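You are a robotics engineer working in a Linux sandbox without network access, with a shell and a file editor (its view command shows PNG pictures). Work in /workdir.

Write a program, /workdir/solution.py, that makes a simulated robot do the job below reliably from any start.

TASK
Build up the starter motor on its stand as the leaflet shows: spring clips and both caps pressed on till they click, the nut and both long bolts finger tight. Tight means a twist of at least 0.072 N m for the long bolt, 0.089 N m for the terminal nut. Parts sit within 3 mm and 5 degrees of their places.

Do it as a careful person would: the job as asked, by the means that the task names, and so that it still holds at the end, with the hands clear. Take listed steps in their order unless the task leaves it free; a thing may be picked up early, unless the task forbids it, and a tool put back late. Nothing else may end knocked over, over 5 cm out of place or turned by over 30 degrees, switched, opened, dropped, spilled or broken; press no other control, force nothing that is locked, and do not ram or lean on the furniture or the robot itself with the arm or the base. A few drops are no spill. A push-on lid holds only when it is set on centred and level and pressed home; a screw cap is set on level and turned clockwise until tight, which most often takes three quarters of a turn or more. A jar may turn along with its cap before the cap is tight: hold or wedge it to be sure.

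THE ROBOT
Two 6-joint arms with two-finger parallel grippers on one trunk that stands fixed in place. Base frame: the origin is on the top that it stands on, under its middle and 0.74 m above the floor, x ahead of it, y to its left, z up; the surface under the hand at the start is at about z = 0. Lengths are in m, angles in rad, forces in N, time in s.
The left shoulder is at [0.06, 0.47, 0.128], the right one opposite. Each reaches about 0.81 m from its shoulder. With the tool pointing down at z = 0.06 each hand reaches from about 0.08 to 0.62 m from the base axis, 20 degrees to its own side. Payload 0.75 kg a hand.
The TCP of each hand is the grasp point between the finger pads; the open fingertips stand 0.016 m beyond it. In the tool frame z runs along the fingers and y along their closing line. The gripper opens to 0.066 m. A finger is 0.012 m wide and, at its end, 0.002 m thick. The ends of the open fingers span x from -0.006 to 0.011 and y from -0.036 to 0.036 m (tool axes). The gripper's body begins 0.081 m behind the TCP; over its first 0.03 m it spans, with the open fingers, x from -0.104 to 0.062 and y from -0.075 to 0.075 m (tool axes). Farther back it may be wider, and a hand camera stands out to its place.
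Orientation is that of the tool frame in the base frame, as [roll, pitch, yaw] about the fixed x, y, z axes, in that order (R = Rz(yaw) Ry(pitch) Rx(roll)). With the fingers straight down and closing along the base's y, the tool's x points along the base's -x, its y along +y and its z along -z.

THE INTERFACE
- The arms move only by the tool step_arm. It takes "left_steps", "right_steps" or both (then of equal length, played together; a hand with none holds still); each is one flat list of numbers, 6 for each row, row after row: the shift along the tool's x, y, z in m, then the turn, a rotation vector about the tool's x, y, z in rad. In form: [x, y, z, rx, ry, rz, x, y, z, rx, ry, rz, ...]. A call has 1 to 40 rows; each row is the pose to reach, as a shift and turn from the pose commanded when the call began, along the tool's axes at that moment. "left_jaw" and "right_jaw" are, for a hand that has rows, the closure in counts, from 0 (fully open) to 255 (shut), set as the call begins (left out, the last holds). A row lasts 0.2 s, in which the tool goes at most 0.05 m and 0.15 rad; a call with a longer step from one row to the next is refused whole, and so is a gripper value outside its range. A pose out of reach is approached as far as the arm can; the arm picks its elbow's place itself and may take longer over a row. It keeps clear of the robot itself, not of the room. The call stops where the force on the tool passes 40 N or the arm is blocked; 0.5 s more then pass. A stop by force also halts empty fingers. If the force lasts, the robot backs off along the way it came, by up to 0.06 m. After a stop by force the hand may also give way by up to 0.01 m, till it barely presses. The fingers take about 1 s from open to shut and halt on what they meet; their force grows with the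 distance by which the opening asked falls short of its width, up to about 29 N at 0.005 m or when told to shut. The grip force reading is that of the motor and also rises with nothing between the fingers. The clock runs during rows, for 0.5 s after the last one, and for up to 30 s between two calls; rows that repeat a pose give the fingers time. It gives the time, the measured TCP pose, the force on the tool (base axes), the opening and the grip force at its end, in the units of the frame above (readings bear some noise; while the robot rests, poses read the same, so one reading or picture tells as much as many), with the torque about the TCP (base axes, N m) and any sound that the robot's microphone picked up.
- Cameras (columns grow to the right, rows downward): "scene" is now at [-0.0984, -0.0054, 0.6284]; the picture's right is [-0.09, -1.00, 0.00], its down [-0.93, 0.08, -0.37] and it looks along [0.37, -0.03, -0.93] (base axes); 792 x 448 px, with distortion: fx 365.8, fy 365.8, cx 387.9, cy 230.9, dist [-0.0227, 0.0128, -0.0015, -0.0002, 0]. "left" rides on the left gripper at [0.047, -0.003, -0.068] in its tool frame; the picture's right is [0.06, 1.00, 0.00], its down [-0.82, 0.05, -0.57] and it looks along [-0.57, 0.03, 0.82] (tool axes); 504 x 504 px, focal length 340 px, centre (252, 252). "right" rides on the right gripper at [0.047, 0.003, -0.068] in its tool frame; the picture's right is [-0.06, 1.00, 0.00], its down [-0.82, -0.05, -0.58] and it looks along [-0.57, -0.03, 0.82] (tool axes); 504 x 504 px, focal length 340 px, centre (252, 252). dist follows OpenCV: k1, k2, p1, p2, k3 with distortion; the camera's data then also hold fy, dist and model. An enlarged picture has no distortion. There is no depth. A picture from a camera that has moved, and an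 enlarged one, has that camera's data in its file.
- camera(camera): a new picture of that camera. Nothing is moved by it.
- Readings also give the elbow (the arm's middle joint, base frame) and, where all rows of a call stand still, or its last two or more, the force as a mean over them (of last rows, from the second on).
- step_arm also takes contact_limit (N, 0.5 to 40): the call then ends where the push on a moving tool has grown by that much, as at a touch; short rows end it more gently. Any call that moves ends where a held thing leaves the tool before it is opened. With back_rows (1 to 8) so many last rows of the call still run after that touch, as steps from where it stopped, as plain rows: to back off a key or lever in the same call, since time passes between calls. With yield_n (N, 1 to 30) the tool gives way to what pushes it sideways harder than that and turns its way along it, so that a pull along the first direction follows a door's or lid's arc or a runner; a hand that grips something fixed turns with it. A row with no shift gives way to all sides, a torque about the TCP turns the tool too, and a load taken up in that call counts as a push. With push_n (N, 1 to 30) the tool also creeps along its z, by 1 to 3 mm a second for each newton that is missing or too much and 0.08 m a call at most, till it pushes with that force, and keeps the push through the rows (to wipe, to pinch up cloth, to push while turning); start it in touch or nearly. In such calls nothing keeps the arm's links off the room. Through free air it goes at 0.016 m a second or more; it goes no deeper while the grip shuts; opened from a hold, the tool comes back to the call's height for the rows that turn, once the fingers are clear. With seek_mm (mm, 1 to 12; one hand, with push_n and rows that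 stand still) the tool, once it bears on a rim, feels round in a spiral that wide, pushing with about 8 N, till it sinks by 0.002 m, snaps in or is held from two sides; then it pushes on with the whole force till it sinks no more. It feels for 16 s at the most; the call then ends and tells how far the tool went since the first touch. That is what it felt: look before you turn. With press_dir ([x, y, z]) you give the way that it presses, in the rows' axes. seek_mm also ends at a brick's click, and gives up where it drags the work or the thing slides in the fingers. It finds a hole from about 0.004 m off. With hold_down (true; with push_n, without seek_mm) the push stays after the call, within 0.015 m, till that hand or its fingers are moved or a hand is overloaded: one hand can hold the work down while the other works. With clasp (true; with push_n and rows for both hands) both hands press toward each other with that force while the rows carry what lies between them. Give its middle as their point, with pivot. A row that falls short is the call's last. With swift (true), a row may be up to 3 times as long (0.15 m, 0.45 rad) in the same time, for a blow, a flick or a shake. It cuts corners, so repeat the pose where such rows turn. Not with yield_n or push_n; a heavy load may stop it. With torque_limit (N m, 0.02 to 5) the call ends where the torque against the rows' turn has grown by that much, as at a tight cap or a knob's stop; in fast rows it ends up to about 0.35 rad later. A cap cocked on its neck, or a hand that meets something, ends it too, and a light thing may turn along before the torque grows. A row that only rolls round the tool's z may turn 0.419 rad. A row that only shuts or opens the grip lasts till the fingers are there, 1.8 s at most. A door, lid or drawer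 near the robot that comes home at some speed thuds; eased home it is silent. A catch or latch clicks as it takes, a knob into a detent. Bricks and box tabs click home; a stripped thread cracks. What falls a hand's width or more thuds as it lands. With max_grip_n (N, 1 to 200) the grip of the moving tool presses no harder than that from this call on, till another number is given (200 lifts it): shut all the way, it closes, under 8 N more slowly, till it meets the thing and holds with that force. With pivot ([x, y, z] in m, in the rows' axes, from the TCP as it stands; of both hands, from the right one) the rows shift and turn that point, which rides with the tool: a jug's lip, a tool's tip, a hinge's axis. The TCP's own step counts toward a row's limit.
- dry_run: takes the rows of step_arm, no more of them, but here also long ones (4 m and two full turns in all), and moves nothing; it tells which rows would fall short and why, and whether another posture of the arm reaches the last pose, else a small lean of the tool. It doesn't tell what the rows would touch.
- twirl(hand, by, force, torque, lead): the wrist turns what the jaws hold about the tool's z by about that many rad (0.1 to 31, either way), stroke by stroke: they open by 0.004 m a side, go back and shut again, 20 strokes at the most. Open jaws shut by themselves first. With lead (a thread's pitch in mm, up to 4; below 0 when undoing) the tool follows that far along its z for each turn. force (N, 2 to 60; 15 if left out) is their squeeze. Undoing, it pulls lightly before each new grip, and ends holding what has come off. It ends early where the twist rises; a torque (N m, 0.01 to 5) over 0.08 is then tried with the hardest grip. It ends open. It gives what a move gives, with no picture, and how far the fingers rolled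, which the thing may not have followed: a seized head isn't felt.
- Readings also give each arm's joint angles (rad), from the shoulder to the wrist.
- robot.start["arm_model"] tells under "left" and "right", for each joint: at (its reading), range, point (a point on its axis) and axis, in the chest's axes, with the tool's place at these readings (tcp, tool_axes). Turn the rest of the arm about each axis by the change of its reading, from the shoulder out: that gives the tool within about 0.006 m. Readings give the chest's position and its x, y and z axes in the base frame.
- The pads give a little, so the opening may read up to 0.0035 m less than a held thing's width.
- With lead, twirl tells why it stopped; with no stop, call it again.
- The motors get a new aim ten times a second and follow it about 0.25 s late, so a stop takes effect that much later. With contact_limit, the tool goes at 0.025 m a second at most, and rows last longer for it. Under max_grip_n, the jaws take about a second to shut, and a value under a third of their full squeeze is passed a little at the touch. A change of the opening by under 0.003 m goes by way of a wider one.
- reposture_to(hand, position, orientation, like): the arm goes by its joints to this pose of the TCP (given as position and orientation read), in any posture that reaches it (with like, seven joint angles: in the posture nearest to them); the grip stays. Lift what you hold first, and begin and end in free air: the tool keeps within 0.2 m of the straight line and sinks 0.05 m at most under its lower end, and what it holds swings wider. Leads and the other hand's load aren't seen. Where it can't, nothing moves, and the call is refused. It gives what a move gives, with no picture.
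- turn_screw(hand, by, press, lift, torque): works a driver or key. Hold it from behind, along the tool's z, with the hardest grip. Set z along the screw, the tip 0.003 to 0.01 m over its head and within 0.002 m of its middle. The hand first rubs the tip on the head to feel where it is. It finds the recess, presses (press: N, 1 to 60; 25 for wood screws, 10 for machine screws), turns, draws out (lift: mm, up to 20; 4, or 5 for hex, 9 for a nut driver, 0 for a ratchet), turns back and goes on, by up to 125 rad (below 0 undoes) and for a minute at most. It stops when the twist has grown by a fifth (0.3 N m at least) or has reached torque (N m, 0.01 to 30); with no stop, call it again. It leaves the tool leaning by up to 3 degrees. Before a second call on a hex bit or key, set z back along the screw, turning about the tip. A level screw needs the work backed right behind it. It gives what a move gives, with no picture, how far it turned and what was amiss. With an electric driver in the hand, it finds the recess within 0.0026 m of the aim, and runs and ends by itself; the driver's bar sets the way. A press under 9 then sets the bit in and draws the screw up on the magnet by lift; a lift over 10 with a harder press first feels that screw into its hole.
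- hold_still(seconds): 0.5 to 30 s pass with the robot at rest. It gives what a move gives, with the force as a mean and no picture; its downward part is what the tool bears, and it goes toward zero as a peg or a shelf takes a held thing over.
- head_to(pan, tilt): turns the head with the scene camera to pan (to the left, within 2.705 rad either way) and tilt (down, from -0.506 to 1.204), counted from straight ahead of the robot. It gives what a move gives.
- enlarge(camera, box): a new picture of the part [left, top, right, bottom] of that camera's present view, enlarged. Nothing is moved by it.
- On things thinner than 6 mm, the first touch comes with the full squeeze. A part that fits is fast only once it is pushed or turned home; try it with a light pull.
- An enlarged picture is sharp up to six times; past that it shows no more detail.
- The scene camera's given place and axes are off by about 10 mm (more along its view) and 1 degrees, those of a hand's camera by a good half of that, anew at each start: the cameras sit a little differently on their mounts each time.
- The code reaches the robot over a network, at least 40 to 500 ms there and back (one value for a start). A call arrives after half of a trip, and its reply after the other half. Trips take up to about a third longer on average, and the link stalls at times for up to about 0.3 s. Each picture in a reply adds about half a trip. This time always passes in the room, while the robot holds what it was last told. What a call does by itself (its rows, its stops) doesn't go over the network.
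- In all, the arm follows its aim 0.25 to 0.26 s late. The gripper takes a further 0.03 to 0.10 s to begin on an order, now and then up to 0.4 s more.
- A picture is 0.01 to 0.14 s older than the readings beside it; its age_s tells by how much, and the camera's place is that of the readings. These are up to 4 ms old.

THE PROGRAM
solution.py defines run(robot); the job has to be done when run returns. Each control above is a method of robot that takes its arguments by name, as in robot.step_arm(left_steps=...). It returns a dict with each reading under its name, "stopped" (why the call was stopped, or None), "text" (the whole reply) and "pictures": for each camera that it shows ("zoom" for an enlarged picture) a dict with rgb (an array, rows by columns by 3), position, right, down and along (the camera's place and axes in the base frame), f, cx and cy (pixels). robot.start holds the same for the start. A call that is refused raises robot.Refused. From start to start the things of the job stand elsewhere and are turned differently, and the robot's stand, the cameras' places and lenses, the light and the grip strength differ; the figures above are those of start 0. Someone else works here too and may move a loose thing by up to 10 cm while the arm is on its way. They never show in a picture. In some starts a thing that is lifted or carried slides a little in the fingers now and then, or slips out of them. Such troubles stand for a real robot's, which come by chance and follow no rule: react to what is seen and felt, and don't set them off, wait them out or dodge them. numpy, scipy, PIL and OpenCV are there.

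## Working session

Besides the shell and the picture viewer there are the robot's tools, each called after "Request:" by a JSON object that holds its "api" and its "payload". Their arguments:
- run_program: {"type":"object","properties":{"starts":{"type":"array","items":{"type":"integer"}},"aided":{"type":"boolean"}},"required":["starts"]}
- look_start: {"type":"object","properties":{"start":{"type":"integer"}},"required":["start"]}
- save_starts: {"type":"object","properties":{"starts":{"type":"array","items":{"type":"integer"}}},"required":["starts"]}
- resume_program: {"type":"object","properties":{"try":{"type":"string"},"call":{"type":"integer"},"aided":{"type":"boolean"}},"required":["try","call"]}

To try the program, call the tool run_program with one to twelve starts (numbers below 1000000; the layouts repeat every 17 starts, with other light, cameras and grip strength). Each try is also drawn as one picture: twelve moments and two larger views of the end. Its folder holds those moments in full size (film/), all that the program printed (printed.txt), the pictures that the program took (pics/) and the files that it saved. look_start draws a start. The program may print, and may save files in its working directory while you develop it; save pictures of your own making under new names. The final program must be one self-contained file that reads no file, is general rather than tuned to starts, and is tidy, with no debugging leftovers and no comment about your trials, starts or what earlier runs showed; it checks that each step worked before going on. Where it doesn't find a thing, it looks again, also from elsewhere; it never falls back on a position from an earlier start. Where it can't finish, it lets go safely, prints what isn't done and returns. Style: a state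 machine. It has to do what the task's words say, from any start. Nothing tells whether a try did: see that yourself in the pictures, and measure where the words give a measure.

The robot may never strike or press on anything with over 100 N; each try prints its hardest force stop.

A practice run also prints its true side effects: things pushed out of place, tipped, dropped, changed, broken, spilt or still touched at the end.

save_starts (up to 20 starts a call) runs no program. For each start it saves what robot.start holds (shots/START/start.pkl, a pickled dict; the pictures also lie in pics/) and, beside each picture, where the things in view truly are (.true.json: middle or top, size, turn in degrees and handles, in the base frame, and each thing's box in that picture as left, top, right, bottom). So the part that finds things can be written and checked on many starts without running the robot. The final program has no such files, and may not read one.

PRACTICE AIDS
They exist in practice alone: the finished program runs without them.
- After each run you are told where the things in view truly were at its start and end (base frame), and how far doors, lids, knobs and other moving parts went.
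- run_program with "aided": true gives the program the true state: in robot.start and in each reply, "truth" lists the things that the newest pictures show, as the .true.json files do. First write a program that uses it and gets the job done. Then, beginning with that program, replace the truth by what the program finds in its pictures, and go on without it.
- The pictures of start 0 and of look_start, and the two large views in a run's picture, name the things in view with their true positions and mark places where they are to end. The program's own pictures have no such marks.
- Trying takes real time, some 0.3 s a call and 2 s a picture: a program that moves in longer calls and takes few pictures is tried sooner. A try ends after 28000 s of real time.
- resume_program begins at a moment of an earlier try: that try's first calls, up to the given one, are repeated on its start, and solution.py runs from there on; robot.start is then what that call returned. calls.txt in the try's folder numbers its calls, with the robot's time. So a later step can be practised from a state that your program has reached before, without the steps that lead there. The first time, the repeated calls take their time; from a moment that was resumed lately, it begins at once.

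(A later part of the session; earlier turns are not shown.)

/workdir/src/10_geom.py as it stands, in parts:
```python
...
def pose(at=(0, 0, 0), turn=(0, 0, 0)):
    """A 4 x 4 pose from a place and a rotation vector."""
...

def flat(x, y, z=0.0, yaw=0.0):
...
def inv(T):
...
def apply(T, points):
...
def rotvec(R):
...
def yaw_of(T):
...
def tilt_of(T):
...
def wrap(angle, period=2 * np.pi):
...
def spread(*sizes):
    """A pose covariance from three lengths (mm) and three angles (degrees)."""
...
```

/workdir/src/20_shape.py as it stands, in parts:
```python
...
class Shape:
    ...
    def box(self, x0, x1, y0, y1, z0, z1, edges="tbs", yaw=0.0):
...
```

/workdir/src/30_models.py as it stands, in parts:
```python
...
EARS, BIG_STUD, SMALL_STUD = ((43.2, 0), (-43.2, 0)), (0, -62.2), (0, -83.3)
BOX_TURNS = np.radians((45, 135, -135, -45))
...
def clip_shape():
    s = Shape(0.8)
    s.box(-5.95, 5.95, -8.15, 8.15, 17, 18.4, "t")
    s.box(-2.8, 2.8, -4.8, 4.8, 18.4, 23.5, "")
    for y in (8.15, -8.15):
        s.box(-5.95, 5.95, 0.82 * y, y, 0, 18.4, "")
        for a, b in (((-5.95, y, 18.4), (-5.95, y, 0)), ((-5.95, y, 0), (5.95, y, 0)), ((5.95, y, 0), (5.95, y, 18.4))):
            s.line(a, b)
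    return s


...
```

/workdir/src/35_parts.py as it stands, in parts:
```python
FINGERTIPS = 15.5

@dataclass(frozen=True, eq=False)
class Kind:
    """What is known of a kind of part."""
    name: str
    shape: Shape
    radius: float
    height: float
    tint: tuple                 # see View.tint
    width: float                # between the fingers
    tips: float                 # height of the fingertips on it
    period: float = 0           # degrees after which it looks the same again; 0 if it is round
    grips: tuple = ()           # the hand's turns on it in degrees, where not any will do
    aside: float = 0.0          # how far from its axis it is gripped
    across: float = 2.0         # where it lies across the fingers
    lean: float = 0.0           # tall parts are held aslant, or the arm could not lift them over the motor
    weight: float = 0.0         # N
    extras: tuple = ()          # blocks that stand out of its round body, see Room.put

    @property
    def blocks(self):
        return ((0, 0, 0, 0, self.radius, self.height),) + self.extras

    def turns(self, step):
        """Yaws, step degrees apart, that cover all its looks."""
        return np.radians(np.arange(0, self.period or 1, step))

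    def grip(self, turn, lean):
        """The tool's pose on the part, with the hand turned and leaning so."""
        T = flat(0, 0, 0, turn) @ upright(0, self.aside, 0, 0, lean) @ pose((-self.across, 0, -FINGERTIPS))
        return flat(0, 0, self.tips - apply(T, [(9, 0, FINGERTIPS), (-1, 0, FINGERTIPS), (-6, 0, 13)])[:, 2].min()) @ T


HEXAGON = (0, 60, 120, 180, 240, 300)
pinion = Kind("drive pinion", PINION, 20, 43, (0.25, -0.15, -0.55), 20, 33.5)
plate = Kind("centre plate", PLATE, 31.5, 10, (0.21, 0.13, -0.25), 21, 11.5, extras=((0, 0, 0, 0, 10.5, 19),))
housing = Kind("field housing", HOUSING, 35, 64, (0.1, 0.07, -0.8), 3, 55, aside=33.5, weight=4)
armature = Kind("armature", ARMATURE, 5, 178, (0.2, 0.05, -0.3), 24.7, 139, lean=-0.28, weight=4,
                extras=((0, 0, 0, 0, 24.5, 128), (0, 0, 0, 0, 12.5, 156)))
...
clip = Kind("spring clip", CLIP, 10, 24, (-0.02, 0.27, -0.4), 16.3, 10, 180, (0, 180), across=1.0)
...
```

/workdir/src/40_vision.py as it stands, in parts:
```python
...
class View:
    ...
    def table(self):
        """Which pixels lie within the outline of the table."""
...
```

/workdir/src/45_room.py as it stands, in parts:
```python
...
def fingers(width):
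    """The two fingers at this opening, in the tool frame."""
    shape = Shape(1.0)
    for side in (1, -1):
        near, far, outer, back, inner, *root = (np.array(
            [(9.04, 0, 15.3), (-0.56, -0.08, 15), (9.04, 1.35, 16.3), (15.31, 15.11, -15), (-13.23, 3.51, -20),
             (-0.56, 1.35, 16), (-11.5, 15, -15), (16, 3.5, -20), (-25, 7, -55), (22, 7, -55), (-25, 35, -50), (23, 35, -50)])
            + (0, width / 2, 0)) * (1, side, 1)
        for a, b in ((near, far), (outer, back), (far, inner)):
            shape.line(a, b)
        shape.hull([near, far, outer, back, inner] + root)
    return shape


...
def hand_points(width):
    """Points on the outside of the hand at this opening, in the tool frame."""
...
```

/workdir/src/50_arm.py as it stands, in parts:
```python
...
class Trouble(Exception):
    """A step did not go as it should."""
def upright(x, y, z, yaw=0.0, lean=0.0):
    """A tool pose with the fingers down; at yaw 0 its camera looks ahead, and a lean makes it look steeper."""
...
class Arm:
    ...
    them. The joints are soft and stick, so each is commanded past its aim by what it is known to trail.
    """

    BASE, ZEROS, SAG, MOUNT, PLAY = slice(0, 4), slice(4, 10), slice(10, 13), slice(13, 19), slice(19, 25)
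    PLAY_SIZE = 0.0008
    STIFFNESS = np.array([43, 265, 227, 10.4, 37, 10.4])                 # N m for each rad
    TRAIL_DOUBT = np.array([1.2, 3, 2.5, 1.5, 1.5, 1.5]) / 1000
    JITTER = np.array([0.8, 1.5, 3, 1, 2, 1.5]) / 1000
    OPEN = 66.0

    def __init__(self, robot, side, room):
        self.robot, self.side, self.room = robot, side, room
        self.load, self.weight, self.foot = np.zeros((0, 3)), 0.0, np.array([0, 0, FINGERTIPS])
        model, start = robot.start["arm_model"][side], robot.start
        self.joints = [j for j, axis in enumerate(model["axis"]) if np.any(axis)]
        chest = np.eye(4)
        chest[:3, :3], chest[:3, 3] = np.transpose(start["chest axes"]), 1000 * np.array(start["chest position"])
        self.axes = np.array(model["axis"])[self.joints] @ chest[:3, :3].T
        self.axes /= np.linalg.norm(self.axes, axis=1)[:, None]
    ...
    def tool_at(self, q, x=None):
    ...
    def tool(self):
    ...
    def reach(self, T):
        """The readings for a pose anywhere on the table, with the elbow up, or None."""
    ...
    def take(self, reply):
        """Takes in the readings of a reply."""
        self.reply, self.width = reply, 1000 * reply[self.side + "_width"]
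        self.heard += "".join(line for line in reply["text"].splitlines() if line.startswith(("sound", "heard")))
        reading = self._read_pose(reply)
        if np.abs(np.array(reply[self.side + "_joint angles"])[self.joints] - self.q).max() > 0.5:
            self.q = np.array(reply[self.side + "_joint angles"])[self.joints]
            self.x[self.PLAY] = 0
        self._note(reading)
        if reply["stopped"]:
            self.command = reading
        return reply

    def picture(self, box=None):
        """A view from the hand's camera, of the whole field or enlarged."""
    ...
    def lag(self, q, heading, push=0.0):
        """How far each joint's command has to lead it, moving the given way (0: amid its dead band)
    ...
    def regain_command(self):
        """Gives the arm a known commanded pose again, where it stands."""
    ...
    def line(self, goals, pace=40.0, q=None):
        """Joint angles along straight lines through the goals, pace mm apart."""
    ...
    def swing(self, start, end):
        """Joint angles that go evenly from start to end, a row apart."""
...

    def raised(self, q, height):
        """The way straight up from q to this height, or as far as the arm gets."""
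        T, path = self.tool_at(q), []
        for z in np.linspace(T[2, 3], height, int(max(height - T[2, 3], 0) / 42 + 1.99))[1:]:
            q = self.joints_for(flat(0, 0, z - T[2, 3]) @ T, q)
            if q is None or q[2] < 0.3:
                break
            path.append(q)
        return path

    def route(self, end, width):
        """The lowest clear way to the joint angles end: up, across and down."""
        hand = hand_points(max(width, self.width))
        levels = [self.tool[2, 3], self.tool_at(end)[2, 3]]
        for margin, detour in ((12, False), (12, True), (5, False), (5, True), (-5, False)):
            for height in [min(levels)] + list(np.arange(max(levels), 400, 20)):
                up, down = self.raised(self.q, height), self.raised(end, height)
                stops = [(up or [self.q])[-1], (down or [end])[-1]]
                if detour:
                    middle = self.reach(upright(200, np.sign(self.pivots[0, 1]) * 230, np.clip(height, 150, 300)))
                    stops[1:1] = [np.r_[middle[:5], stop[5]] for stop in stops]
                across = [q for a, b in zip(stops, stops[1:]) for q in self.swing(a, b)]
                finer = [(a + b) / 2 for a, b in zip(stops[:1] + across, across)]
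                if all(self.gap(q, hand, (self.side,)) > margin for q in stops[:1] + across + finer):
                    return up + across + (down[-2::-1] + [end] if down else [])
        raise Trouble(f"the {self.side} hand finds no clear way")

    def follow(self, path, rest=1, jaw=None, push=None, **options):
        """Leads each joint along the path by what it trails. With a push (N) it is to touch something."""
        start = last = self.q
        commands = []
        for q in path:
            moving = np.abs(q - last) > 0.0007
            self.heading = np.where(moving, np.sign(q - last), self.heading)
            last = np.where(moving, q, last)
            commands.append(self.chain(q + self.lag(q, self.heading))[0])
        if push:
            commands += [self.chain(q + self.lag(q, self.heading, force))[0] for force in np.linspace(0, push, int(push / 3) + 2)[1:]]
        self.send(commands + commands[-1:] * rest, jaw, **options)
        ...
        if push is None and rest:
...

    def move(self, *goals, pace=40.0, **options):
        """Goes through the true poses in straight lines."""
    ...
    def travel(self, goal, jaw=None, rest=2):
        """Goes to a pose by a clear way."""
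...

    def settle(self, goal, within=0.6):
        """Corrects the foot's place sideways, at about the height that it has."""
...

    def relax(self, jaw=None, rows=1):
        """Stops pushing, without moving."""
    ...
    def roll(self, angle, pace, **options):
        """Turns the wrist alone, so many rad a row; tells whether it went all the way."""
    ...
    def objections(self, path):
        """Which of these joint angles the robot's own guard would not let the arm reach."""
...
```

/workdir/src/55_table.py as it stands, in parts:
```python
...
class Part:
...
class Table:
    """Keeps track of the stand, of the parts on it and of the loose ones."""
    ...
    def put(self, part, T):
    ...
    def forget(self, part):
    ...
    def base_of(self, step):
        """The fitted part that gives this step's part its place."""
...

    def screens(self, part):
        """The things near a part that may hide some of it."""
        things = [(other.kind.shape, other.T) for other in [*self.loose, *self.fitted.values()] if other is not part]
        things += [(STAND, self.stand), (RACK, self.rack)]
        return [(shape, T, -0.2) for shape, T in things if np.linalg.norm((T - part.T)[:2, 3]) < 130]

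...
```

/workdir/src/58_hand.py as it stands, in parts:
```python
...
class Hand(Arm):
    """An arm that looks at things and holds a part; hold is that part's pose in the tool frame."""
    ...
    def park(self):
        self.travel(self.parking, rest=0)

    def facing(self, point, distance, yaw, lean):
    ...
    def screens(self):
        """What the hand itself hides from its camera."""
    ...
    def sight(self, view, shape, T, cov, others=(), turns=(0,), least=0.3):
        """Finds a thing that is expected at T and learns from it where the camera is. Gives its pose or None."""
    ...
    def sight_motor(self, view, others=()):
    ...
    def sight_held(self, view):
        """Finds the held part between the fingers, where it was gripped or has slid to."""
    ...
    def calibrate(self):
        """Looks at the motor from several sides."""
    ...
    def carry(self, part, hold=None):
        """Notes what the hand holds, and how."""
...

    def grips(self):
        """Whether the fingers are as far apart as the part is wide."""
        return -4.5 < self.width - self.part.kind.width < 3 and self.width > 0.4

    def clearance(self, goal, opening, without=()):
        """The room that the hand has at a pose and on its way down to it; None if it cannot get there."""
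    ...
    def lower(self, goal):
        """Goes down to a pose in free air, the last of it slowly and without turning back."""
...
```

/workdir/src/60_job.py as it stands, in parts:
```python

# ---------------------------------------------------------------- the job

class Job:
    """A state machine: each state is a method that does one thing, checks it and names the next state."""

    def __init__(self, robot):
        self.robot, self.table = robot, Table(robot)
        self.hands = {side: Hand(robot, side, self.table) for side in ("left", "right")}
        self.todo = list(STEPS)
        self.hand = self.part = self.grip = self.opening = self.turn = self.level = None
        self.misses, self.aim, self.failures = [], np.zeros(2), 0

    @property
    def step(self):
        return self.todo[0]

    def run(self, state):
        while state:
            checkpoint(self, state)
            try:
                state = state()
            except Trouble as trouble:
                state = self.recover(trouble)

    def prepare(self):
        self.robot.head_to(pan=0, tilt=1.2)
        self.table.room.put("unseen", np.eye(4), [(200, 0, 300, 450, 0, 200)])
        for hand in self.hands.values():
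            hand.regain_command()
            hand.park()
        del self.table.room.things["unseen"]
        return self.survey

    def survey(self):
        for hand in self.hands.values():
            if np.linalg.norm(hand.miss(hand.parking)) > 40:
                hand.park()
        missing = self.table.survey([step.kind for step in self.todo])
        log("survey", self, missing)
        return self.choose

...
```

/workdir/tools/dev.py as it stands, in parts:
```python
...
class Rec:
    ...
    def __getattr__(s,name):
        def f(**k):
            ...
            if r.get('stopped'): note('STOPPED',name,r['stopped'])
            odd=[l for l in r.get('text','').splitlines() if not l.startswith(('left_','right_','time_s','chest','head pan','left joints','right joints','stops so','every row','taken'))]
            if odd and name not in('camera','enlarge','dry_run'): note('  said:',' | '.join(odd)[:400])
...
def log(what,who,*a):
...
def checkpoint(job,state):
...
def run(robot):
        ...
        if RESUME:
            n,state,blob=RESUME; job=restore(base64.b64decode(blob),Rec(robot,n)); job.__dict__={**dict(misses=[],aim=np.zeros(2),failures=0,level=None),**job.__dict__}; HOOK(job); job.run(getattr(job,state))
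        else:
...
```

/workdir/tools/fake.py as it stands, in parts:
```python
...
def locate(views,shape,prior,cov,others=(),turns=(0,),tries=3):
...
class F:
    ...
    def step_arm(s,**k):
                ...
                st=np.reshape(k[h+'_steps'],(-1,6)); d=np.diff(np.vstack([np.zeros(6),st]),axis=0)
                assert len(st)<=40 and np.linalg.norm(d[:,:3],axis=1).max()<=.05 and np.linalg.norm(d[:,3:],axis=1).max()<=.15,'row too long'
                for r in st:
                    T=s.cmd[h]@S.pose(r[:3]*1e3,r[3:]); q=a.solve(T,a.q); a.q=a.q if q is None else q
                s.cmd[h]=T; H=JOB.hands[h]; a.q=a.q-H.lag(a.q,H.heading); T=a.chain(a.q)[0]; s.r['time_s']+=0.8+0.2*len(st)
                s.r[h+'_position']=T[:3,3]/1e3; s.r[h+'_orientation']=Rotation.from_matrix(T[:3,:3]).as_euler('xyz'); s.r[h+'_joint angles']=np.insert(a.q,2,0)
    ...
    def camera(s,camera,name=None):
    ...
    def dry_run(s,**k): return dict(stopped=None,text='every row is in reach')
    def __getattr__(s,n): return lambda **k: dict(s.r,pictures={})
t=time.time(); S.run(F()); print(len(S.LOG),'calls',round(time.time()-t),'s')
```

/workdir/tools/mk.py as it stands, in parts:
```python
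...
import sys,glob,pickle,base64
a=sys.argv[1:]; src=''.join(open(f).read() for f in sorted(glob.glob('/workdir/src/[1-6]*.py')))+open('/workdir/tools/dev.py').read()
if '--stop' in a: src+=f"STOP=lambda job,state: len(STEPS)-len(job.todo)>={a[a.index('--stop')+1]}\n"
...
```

View /tmp/a.png

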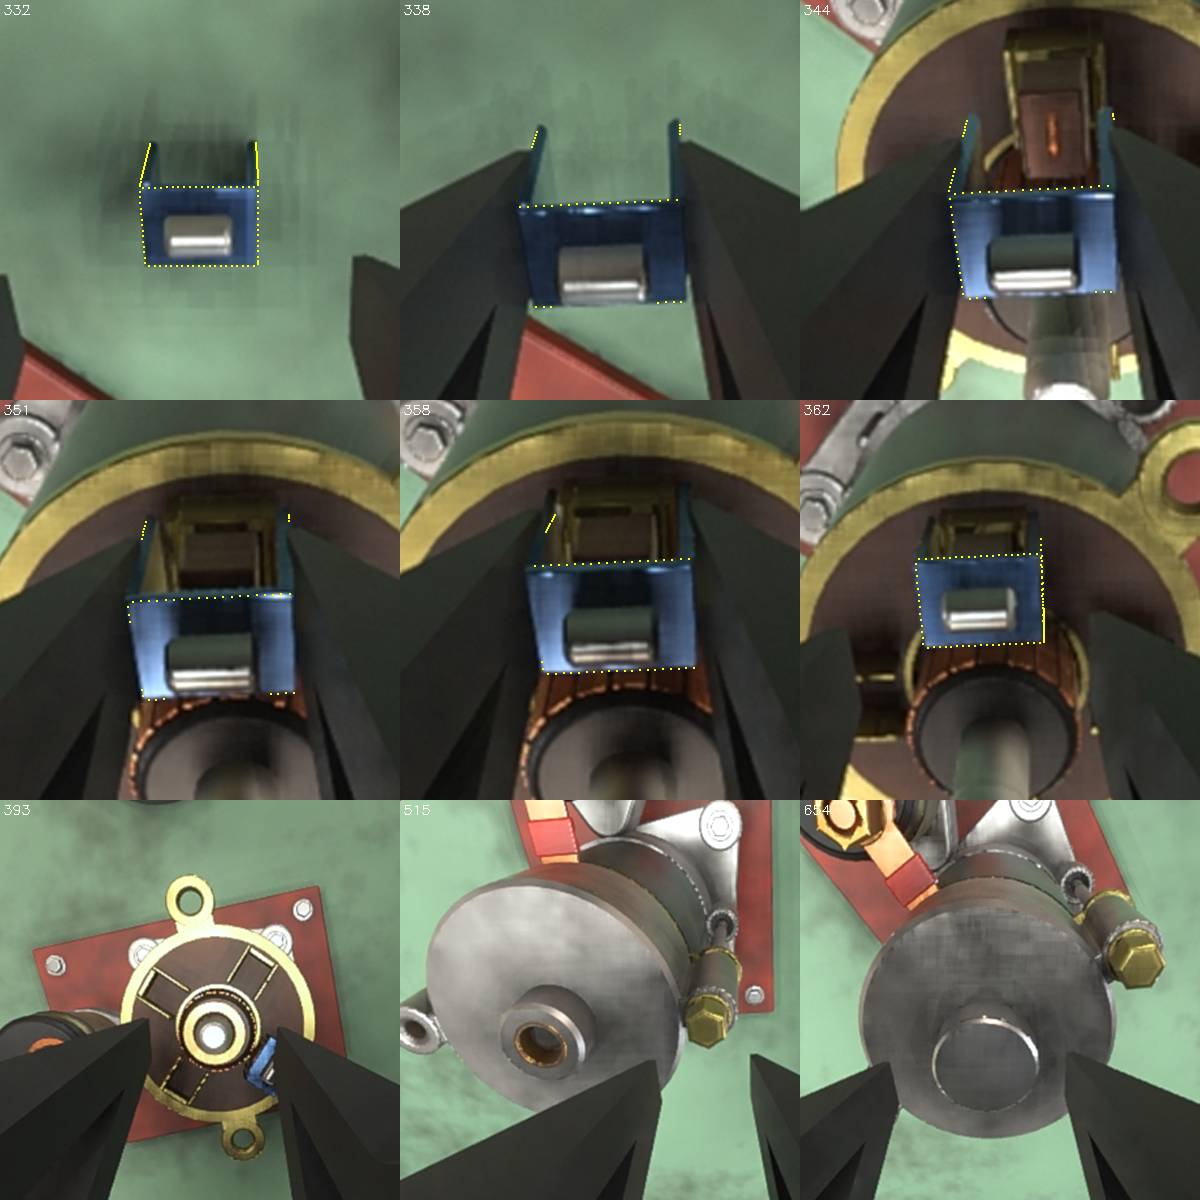

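```bash
cd /workdir && python - <<'E'
def sub(f,a,b):
    s=open(f).read(); assert a in s,(f,a); open(f,'w').write(s.replace(a,b,1))
P='/workdir/src/35_parts.py'; J='/workdir/src/60_job.py'; A='/workdir/src/50_arm.py'; H='/workdir/src/58_hand.py'; M='/workdir/src/30_models.py'
sub(M,'''    for y in (8.15, -8.15):
        s.box(-5.95, 5.95, 0.82 * y, y, 0, 18.4, "")
        for a, b in (((-5.95, y, 18.4), (-5.95, y, 0)), ((-5.95, y, 0), (5.95, y, 0)), ((5.95, y, 0), (5.95, y, 18.4))):
            s.line(a, b)
''','''    for side in (1, -1):
        s.box(-5.95, 5.95, 6.85 * side, 8.15 * side, 0, 17, "bs")
''')
s=open(P).read(); i=s.index('@dataclass(frozen=True, eq=False)\nclass Step')
s=s[:i]+'''@dataclass(frozen=True, eq=False)
class Step:
    """One part of the leaflet and how it goes on."""
    kind: Kind
    on: Kind                    # the part that gives it its place; None for the stand
    seat: tuple                 # x, y, z and yaw on that part
    entry: float                # how far above its seat it may first touch
    aims: tuple = ()            # the ways that the hand may face there in degrees, where not any will do
    proud: float = 0.0          # how far above its seat it rests before it is pressed or screwed home
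    drop: float = 2.2           # from how far above that it finds its way alone
    click: bool = False
    torque: float = 0.0         # N m that count as tight
    pitch: float = 0.0


def in_boxes(kind, radius, entry, **more):
    """One step for each brush box; the hand looks inward, or the shaft would hide the box."""
    return [Step(kind, holder, (radius * np.cos(a), radius * np.sin(a), 8, a), entry, (np.degrees(a) + 180,), **more)
            for a in BOX_TURNS]


STEPS = [
    Step(pinion, None, (0, 0, 34, 0), 48),
    Step(plate, None, (0, 0, 77.6, 0), 5),
    Step(housing, None, (0, 0, 81.6, 0), 16),
    Step(armature, None, (0, 0, 12.2, 0), 133),
    Step(holder, None, (0, 0, 140.8, 0), 51),
    Step(nut, None, (*BIG_STUD, 147.4, 0), 15, proud=5, torque=0.089, pitch=0.9),
    *in_boxes(brush, 20.1, 8.5, drop=4.5),
    *in_boxes(clip, 21.3, 17, proud=3.5, click=True),
    Step(collar, armature, (0, 0, 156.7, 0), 22, (0, -90, 180, 90), drop=4),
    Step(cover, holder, (0, 0, 8.3, 0), 42),
    *(Step(bolt, cover, (*at, -75.2, 0), 108, proud=5.2, torque=0.072, pitch=0.8) for at in EARS),
    Step(red_cap, None, (*SMALL_STUD, 141.3, 0), 10, proud=3.5, click=True),
    Step(grey_cap, cover, (0, 0, 36.2, 0), 10, proud=3, click=True),
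]
'''
open(P,'w').write(s)
sub(A,'''        self.heard += "".join(line for line in reply["text"].splitlines() if line.startswith(("sound", "heard")))
''','''        self.heard += "".join(re.findall(r"heard:(.*)", reply["text"]))
''')
s=open(A).read(); i=s.index('    def route('); k=s.index('    def follow(')
s=s[:i]+'''    def route(self, end, width):
        """The lowest clear way to the joint angles end: up, across and down."""
        hand = hand_points(max(width, self.width))
        gap = lambda q: self.gap(q, hand, (self.side,))
        levels = np.maximum([self.tool[2, 3], self.tool_at(end)[2, 3]], self.CROSSING + self.foot[2])
        if np.abs(end - self.q).max() < 0.1:
            levels = [self.tool[2, 3], self.tool_at(end)[2, 3]]
        tightest = min(gap(self.q), gap(end), 0) - 5
        for margin, detour in ((12, False), (12, True), (5, False), (5, True), (0, False), (tightest, False)):
            for height in [min(levels)] + list(np.arange(max(levels), 400, 20)):
                up, down = self.raised(self.q, height), self.raised(end, height)
                stops = [(up or [self.q])[-1], (down or [end])[-1]]
                if detour:
                    middle = self.reach(upright(200, np.sign(self.pivots[0, 1]) * 230, np.clip(height, 150, 300)))
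                    stops[1:1] = [np.r_[middle[:5], stop[5]] for stop in stops]
                across = [q for a, b in zip(stops, stops[1:]) for q in self.swing(a, b)]
                finer = [(a + b) / 2 for a, b in zip(stops[:1] + across, across)]
                if all(gap(q) > margin for q in stops[:1] + across + finer):
                    return up + across + (down[-2::-1] + [end] if down else [])
        raise Trouble(f"the {self.side} hand finds no clear way")

'''+s[k:]
s=s.replace("    OPEN = 66.0\n","    OPEN = 66.0\n    CROSSING = 75.0                                                      # the least height of a way across the table\n")
s=s.replace('''    def settle(self''','''    def rise(self, height):
        """Goes straight up by so much, or as far as the arm gets."""
        top = self.tool[2, 3] + height
        self.follow(self.raised(self.q, top, 12) or [self.q], rest=2)

    def settle(self''').replace("def raised(self, q, height):","def raised(self, q, height, pace=42):").replace("0) / 42 + 1.99","0) / pace + 1.99")
open(A,'w').write(s)

open(H,'a').write('''
    def let_go(self, spare):
        """Stops pushing and opens the fingers by so much."""
        if self.part:
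            self.relax()
            self.table.put(self.part, self.tool @ self.hold)
            self.carry(None)
        self.relax(jaw=self.width + spare)

    @property
    def twist_felt(self):
        """The torque against a clockwise turn, less the wrist's own friction."""
        return self.reply[self.side + "_wrist_torque"][2] - 0.04

    def roll_range(self, q):
        """The widest range of the wrist's angle in which the hand keeps clear of the robot."""
        angles = np.linspace(-2.7, 2.7, 28)
        barred = angles[self.objections([np.r_[q[:5], angle] for angle in angles])]
        bounds = np.r_[-3.3, barred, 3.3]
        widest = np.diff(bounds).argmax()
        return bounds[widest] + 0.35, bounds[widest + 1] - 0.35
''')

open(J,'w').write('''

# ---------------------------------------------------------------- the job

class Job:
    """A state machine: each state is a method that does one thing, checks it and names the next state."""

    ATTEMPTS = 8

    def __init__(self, robot):
        self.robot, self.table = robot, Table(robot)
        self.hands = {side: Hand(robot, side, self.table) for side in ("left", "right")}
        self.todo, self.failures = list(STEPS), 0
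        self.hand, self.part, self.home = self.hands["left"], None, None
        self.grip = self.opening = self.turn = self.level = self.aim = self.misses = None

    @property
    def step(self):
        return self.todo[0]

    def run(self, state):
        while state:
            checkpoint(self, state)
            try:
                state = state()
            except (Trouble, self.robot.Refused, np.linalg.LinAlgError) as trouble:
                log("trouble", self, trouble)
                print(f"Trouble: {trouble}.")
                self.failures += 1
                state = None if self.failures > self.ATTEMPTS + 2 else self.recover
        print("Not done: " + ", ".join(step.kind.name for step in self.todo) if self.todo else "The motor is built up.")

    # ------------------------------------------------------------ finding and taking a part

    def prepare(self):
        self.robot.head_to(pan=0, tilt=1.2)
        self.table.room.put("unseen", np.eye(4), [(200, 0, 300, 450, 0, 200)])
        for hand in self.hands.values():
            hand.regain_command()
            hand.park()
        del self.table.room.things["unseen"]
        return self.survey

    def survey(self):
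        for hand in self.hands.values():
            hand.park()
        missing = self.table.survey([step.kind for step in self.todo])
        log("survey", self, missing)
        return self.choose

    def use(self, hand):
        """Makes this hand the working one, with the other one out of its way."""
        if self.hand is not hand:
            self.hand.park()
        self.hand = hand
        if not hand.calibrated:
            hand.calibrate()

    def choose(self):
        """Takes the part for the next step, and the hand on its side."""
        if not self.todo:
            return self.finish
        parts = [part for part in self.table.loose if part.kind is self.step.kind]
        if not parts:
            raise Trouble(f"the {self.step.kind.name} is not to be seen")
        self.part = max(parts, key=lambda part: self.table.room.gap(part.T[None, :3, 3] + (0, 0, 10), (part, "table")))
        self.use(self.hands["left" if self.part.T[1, 3] > 0 else "right"])
        return self.approach

    def best_turn(self, hold):
        """How well, and turned which way, the hand can set the part on its seat if it holds it so."""
        step, seat, ranked = self.step, self.table.seat(self.step), []
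        for turn in np.radians(range(0, 360, step.kind.period if step.kind.period >= 180 else 30)):
            goal = seat @ flat(0, 0, 0, turn) @ inv(hold)
            facing = np.arctan2(-goal[1, 0], -goal[0, 0]) - yaw_of(self.table.stand)
            off = min([abs(wrap(facing - aim)) for aim in np.radians(step.aims)], default=0)
            q = self.hand.reach(flat(0, 0, step.entry + 15) @ goal) if off < 0.6 else None
            if q is not None and q[2] > 0.4:
                room = self.hand.gap(q, hand_points(self.hand.OPEN / 2), [*self.table.fitted.values(), "stand"])
                ranked.append((min(room, 15) / 5 - 5 * off - abs(q[5]) - abs(q[3]), turn))
        return max(ranked, default=None)

    def best_grip(self):
        """The grip and the opening that leave the hand most room at the part and serve at its seat."""
        hand, kind, ranked = self.hand, self.part.kind, []
        for lean in (0, -0.2, 0.2, -0.4, 0.4)[:1 if kind.lean else None]:
            for turn in np.radians(kind.grips or range(0, 360, 30)):
                for spare in (20, 10):
                    grip, opening = kind.grip(turn, kind.lean + lean), min(kind.width + spare, hand.OPEN)
                    room = hand.clearance(self.part.T @ grip, opening, (self.part,))
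                    if room is not None:
                        ranked.append((min(room, 8 + room / 10) - 10 * abs(lean) + spare / 5, grip, opening))
        for merit, grip, opening in sorted(ranked, key=lambda one: -one[0])[:30]:
            way = [hand.reach(flat(0, 0, rise) @ self.part.T @ grip) for rise in (35, 0)]
            if self.best_turn(inv(grip)) and not hand.objections(way):
                log("grips", self, merit, np.degrees(tilt_of(grip)), opening)
                return grip, opening
        raise Trouble(f"the {kind.name} is out of reach")

    def approach(self):
        """Goes over the part and finds it with the hand's camera."""
        hand, part, kind = self.hand, self.part, self.part.kind
        doubt = spread(3, 3, 0.7, 1.5, 1.5, 8) if part.T[2, 3] > 2 else spread(3, 3, 0.25, 0.1, 0.1, 8)
        for _ in range(3):
            self.grip, self.opening = self.best_grip()
            hand.travel(flat(0, 0, max(40, kind.height - kind.tips + 10)) @ part.T @ self.grip, self.opening)
            before = part.T
            seen = hand.sight(hand.picture(), kind.shape, part.T, doubt, self.table.screens(part), kind.turns(10), least=0.42)
            if seen is None:
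                raise Trouble(f"the {kind.name} is not where it was")
            turn = wrap(yaw_of(seen) - yaw_of(before), np.radians(kind.period)) if kind.period else 0
            self.table.put(part, seen @ flat(0, 0, 0, wrap(yaw_of(before) + turn - yaw_of(seen))))
            log("part", self, before, part.T)
            if abs(turn) < 0.25 and np.linalg.norm((part.T - before)[:2, 3]) < 6:
                return self.grasp
        raise Trouble(f"the {kind.name} is not clearly seen")

    def grasp(self):
        hand, part = self.hand, self.part
        hand.lower(part.T @ self.grip)
        hand.relax(jaw=0)
        log("grasped", self, hand.width)
        if not hand.spans(part.kind):
            raise Trouble(f"the fingers missed the {part.kind.name}")
        hand.gripped = inv(hand.tool) @ part.T
        hand.gripped[1, 3] = inv(self.grip)[1, 3]
        hand.carry(part, hand.gripped)
        self.table.forget(part)
        if part.T[2, 3] < 10:
            self.home = part.T
        hand.rise(self.step.entry + 10 if part.T[2, 3] > 10 else 65 if part.kind.lean else 30)
        hand.check_held(hand.picture())
        return self.bring

    # ------------------------------------------------------------ fitting it

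    def goal(self, rise=0.0):
        """The tool pose that has the held part so far over its seat."""
        return flat(*self.aim, rise) @ self.table.seat(self.step) @ flat(0, 0, 0, self.turn) @ inv(self.hand.hold)

    def height(self):
        """How far over its seat the held part is."""
        return -self.hand.miss(self.goal())[2]

    def bring(self):
        """Carries the part over its seat, turned the way that suits the hand best."""
        best = self.best_turn(self.hand.hold)
        if best is None:
            raise Trouble(f"the place of the {self.step.kind.name} is out of reach")
        self.turn, self.level, self.misses, self.aim = best[1], self.step.entry, [], np.zeros(2)
        self.hand.travel(self.goal(self.level + 8))
        self.hand.heard = ""
        return self.align

    def align(self):
        """Lines the part up with its seat by what the camera shows of both."""
        hand, base = self.hand, self.table.base_of(self.step)
        for _ in range(3):
            view = hand.picture()
            hand.check_held(view)
            hand.sight_motor(view)
            if base:
                seen = hand.sight(view, base.kind.shape, base.T, spread(0.3, 0.3, 0.1, 0.1, 0.1, 0.4), self.table.screens(base))
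                if seen is not None:
                    self.table.put(base, flat(*seen[:2, 3], base.T[2, 3], yaw_of(seen)))
            goal = self.goal(self.level + 4)
            off, turn = hand.miss(goal), rotvec(goal @ inv(hand.tool))
            log("align", self, off, np.degrees(turn))
            if np.hypot(*off[:2]) < 2.5 and abs(off[2]) < 6 and np.linalg.norm(turn) < 0.035:
                break
            hand.move(goal, pace=4)
        return self.insert

    def insert(self):
        """Lowers the part by stages, and stops where it does not follow."""
        hand, step = self.hand, self.step
        above, first = self.goal(self.level + 2), max(self.level - 4.5, step.proud)
        hand.move(above, pace=3)
        hand.settle(above)
        log("entry", self, hand.miss(above))
        for rise in np.linspace(first, step.proud, int((first - step.proud) / 7 + 1.9)):
            last = rise <= step.proud
            hand.move(self.goal(rise), pace=3.5, push=0)
            log("stage", self, rise, hand.miss(self.goal(rise)))
            if (1.2 if last else 2.8) < self.height() - rise < 6.5:
                hand.move(self.goal(rise), pace=3, push=3)
                log("pushed", self, rise, hand.miss(self.goal(rise)))
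            if self.height() > rise + (step.drop if last else 2.8):
                return self.back_off
        if not hand.spans(step.kind):
            raise Trouble(f"the {step.kind.name} is no longer in the hand")
        return self.press if step.click else self.release

    def back_off(self):
        """The part bears on a rim: lifts it off, and aims where the opening most likely is."""
        hand, step = self.hand, self.step
        self.misses.append(self.aim - hand.miss(self.goal())[:2])
        if len(self.misses) > 7:
            raise Trouble(f"the {step.kind.name} does not go in")
        self.level = self.height() if self.height() < step.entry - 10 else max(self.height(), step.entry)
        places = np.mgrid[-2:2.1:0.2, -2:2.1:0.2].reshape(2, -1).T
        chance = np.exp(-0.5 * (places ** 2).sum(1) / 0.7 ** 2)
        for miss in self.misses:
            chance *= 1 - 0.8 * np.exp(-0.5 * ((places - miss) ** 2).sum(1) / 0.5 ** 2)
        self.aim = places[chance.argmax()]
        log("missed", self, self.misses[-1], self.height(), self.aim)
        hand.move(self.goal(self.level + 4), pace=3)
        return self.align

    def press(self):
        """Presses the part home, ever harder, till it clicks."""
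        hand = self.hand
        for force in (5, 8, 11, 14, 18, 23):
            if hand.clicked:
                break
            hand.move(flat(0, 0, -1) @ hand.tool, pace=3, push=force)
            log("pressed", self, force, hand.miss(self.goal()), hand.width, hand.heard)
        if not hand.clicked:
            hand.relax()
            pressed = self.height()
            hand.move(flat(0, 0, 8) @ hand.tool, pace=3, push=0)
            log("pulled", self, pressed, self.height())
            if self.height() > min(pressed, 2) + 2:
                return self.back_off
        return self.release

    def release(self):
        kind = self.part.kind
        self.hand.let_go(10)
        self.hand.rise(max(35, kind.height - kind.tips + 10))
        return self.verify

    def offset(self, T):
        """How far a pose of the part lies beside its place and above it, and its lean and turn in degrees."""
        step = self.step
        U = inv(self.table.seat(step)) @ T
        turn = wrap(yaw_of(U), np.radians(step.kind.period)) if step.kind.period >= 180 else 0
        return np.hypot(*U[:2, 3]), U[2, 3], np.degrees(tilt_of(U)), np.degrees(abs(turn))

    def accept(self, seen):
        """If the part is seen in its place, notes it there and names the next state."""
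        step, seat = self.step, self.table.seat(self.step)
        aside, above, lean, turn = self.offset(seen)
        if aside < 2.5 and -3.5 < above < 2.8 + step.proud * (not step.click) and lean < 4.5 and turn < 4.5:
            self.table.forget(self.part)
            self.table.put(self.part, flat(*(seat[:2, 3] + np.clip((seen - seat)[:2, 3], -1.2, 1.2)), seat[2, 3], yaw_of(seen)))
            return self.tighten if step.torque else self.book
        return None

    def verify(self):
        """Looks whether the part has stayed where the hand left it, and whether that is its place."""
        hand, part, step = self.hand, self.part, self.step
        view = hand.picture()
        hand.sight_motor(view, [(part.kind.shape, part.T, 1.5)])
        expected = flat(*self.table.seat(step)[:3, 3] + (0, 0, step.proud * (not step.click)), yaw_of(part.T))
        seen = hand.sight(view, part.kind.shape, expected, spread(0.6, 0.6, 2.5, 1, 1, 2), self.table.screens(part), least=0.4)
        log("verify", self, self.table.seat(step), part.T, seen)
        return seen is not None and self.accept(seen) or self.inspect

    def tighten(self):
        """Screws the part down, stroke by stroke, with the hand on its axis."""
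        hand, part, step, kind = self.hand, self.part, self.step, self.step.kind
        goals = [part.T @ upright(0, 0, step.proud + kind.tips + FINGERTIPS + 1, turn) for turn in np.radians(HEXAGON)]
        ways = [(q, goal) for goal in goals if (q := hand.reach(goal)) is not None]
        if not ways:
            raise Trouble(f"the {kind.name} is out of reach")
        first, last = hand.roll_range(ways[0][0])
        log("range", self, first, last)
        q, goal = min(ways, key=lambda way: (way[0][5] < first, way[0][5]))
        hand.travel(flat(0, 0, 25) @ goal, kind.width + 9)
        hand.lower(goal)
        rolled, tight = 0.0, False
        while not tight:
            if rolled > 60:
                raise Trouble(f"the {kind.name} does not get tight")
            aim = flat(0, 0, -min(step.proud, rolled * step.pitch / 2 / np.pi)) @ goal @ flat(0, 0, 0, hand.q[5] - q[5])
            if np.linalg.norm(hand.miss(aim)) > 1.6:
                hand.move(aim, pace=3)
            hand.relax(jaw=0)
            log("gripped", self, hand.width, hand.miss(aim))
            if not hand.spans(kind):
                raise Trouble(f"the fingers missed the {kind.name}")
            if rolled == 0:
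                hand.move(hand.tool, push=2)
            start = hand.q[5]
            tight = not hand.roll(last - start, 0.27, torque_limit=0.11) and self.wrench()
            rolled += max(hand.q[5] - start, 0.5)
            log("rolled", self, rolled, hand.miss(goal), hand.twist_felt * 100)
            hand.let_go(10)
            if not tight:
                hand.roll(-np.floor((hand.q[5] - first) / (np.pi / 3)) * np.pi / 3, 0.41)
        hand.rise(30)
        return self.check_tight

    def wrench(self):
        """Turns on by small steps; tells whether the twist rose well over what counts as tight."""
        hand, most = self.hand, 0.0
        for _ in range(10):
            hand.roll(0.02, 0.02)
            most = max(most, hand.twist_felt)
            log("twisted", self, 100 * hand.twist_felt, hand.width)
            if most > self.step.torque + 0.07:
                break
        return most > self.step.torque + 0.035

    def check_tight(self):
        """A part that is tight has gone all the way down its thread."""
        hand, part = self.hand, self.part
        view = hand.picture()
        hand.sight_motor(view, [(part.kind.shape, part.T, 1.5)])
        seen = hand.sight(view, part.kind.shape, part.T, spread(0.4, 0.4, 2.5, 0.5, 0.5, 8), self.table.screens(part), part.kind.turns(10))
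        log("verify", self, self.table.seat(self.step), part.T, seen)
        if seen is None or self.offset(seen)[1] > 3:
            raise Trouble(f"the {part.kind.name} is not screwed down")
        self.table.put(part, flat(*part.T[:3, 3], yaw_of(seen)))
        return self.book

    def book(self):
        self.table.fitted[self.todo.pop(0)] = self.part
        self.failures = 0
        return self.choose

    def finish(self):
        for hand in self.hands.values():
            hand.park()

    # ------------------------------------------------------------ after trouble

    def recover(self):
        """Gets the hand clear, and takes the step up again from a state that fits."""
        hand, spent = self.hand, self.failures > self.ATTEMPTS
        if self.table.stand is None or not self.todo:
            return None if spent else self.prepare
        at_motor = np.linalg.norm((hand.tool - self.table.stand)[:2, 3]) < 110
        if hand.part and hand.spans(hand.part.kind):
            hand.rise(np.clip(self.step.entry + 10 - self.height(), 10, 150) if at_motor and self.misses is not None else 20)
            return self.put_back if spent or self.failures % 2 == 0 and not hand.part.kind.lean else self.bring
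        hand.carry(None)
        if self.part not in self.table.loose:
            self.table.forget(self.part)
        hand.picture()
        hand.let_go(12)
        hand.rise(50)
        hand.picture()
        return self.finish if spent else self.inspect if at_motor and self.part else self.survey

    def put_back(self):
        """Sets the held part down where it was taken from."""
        hand, kind = self.hand, self.part.kind
        goals = [self.home @ flat(0, 0, 0, turn) @ inv(hand.hold) for turn in np.radians(range(0, 360, 30))]
        goal = max(goals, key=lambda goal: hand.clearance(goal, kind.width + 10) or -99)
        hand.travel(flat(0, 0, 65 if kind.lean else 30) @ goal)
        hand.lower(flat(0, 0, 2) @ goal)
        hand.move(goal, pace=3, push=3)
        hand.let_go(10)
        self.table.loose.append(self.part)
        hand.rise(max(35, kind.height - kind.tips + 10))
        return self.finish if self.failures > self.ATTEMPTS else self.survey

    def inspect(self):
        """Looks at the seat from two sides. A part that sits askew there is taken again."""
        hand, part, step = self.hand, self.part, self.step
        seat, views = self.table.seat(step), []
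        inward = np.radians(step.aims[0]) + yaw_of(self.table.stand) if step.aims else -hand.sign * 1.2
        for turn in (0.6, -0.6, 0, 1.3, -1.3):
            goal = hand.facing(apply(seat, (0, 0, part.kind.height)), 150, inward + turn, -0.15)
            q = hand.reach(goal)
            if len(views) < 2 and q is not None and hand.gap(q, hand_points(hand.OPEN)) > 8:
                hand.travel(goal, hand.OPEN)
                views.append(hand.picture())
                hand.sight_motor(views[-1])
        others = self.table.screens(Part(part.kind, seat), part)
        fits = [locate(views, part.kind.shape, seat @ flat(0, 0, rise), doubt, others, part.kind.turns(15), tries=5)
                for rise, doubt in ((step.proud, spread(0.8, 0.8, 3, 1.5, 1.5, 5)), (min(step.entry, 8), spread(3, 3, 5, 10, 10, 8)))
                if views]
        for fit in fits:
            log("inspected", self, fit.score, fit.count, inv(seat) @ fit.T)
        fit = max(fits, key=lambda fit: fit.score - 0.05 * (fit is not fits[0]), default=None)
        if fit is None or fit.score < 0.4:
            self.table.forget(part)
            return self.survey
        self.table.put(part, fit.T)
        return (hand.clicked or not step.click) and self.accept(fit.T) or self.approach
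''')
sub(H,'''    def grips(self):
        """Whether the fingers are as far apart as the part is wide."""
        return -4.5 < self.width - self.part.kind.width < 3 and self.width > 0.4
''','''    def spans(self, kind):
        """Whether the fingers are as far apart as such a part is wide."""
        return -4.5 < self.width - kind.width < 3 and self.width > 0.4

    def check_held(self, view):
        if not self.spans(self.part.kind) or not self.sight_held(view):
            raise Trouble(f"the {self.part.kind.name} is no longer in the hand")

    @property
    def clicked(self):
        return "snap" in self.heard or "click" in self.heard
''')
sub(H,'''        self.travel(self.parking, rest=0)
''','''        if np.linalg.norm(self.miss(self.parking)) > 40:
            self.travel(self.parking, rest=0)
''')
sub('/workdir/src/55_table.py','''    def screens(self, part):
        """The things near a part that may hide some of it."""
        things = [(other.kind.shape, other.T) for other in [*self.loose, *self.fitted.values()] if other is not part]
''','''    def screens(self, part, but=None):
        """The things near a part that may hide some of it."""
        things = [(other.kind.shape, other.T) for other in [*self.loose, *self.fitted.values()] if other not in (part, but)]
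''')
sub('/workdir/tools/dev.py',"job.__dict__={**dict(misses=[],aim=np.zeros(2),failures=0,level=None),**job.__dict__}; ","")
sub('/workdir/tools/dev.py',"not l.startswith(('left_'","not l.startswith(('stopped','left_'")
sub('/workdir/tools/fake.py','''np.linalg.norm(d[:,3:],axis=1).max()<=.15''','''np.linalg.norm(d[:,3:],axis=1).max()<=(.15 if st[:,:5].any() else .419)''')
sub('/workdir/tools/fake.py','''a.q=a.q-H.lag(a.q,H.heading);''','''a.q=a.q-H.lag(a.q,H.heading); s.r['text']='heard: snap'; s.r['stopped']='torque' if 'torque_limit' in k and np.random.rand()<.4 else None; s.r[h+'_wrist_torque']=[0,0,.22];''')
sub('/workdir/tools/fake.py','''    def __getattr__(s,n)''','''    def reposture_to(s,hand,position,orientation,like): s.cmd[hand]=S.pose(np.array(position)*1e3,Rotation.from_euler('xyz',orientation).as_rotvec()); return dict(s.r,stopped=None,pictures={})
    def __getattr__(s,n)''')
E
python tools/mk.py && (python tools/fake.py 1 & python tools/fake.py 7; wait); grep -h "trouble\|Error\|inspected" /tmp/fake{1,7}/note.txt | head; tail -n 2 /tmp/fake1/note.txt; grep -h " grips " /tmp/fake{1,7}/note.txt | awk '{printf "%s/%s ",$3,$4}'
```

```text
The motor is built up.
568 calls 67 s
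The motor is built up.
524 calls 68 s
566 [918s] FINISH 
567   said: heard: snap
13.5/0.0 13.5/0.0 13.5/0.0 13.5/16.0 13.5/0.0 13.5/0.0 13.5/0.0 13.5/0.0 2.9/22.9 -11.0/22.9 13.2/0.0 13.4/0.0 11.2/11.5 -6.6/11.5 9.0/22.9 13.5/0.0 13.5/16.0 13.5/16.0 13.5/0.0 13.5/0.0 13.5/0.0 13.5/0.0 13.5/0.0 13.5/16.0 13.5/0.0 13.5/0.0 1.9/0.0 11.1/11.5 13.5/0.0 13.5/0.0 13.4/0.0 13.5/0.0 9.5/22.9 11.0/11.5 13.5/0.0 13.5/0.0 13.5/16.0 13.5/16.0 13.2/0.0 13.5/0.0 
```

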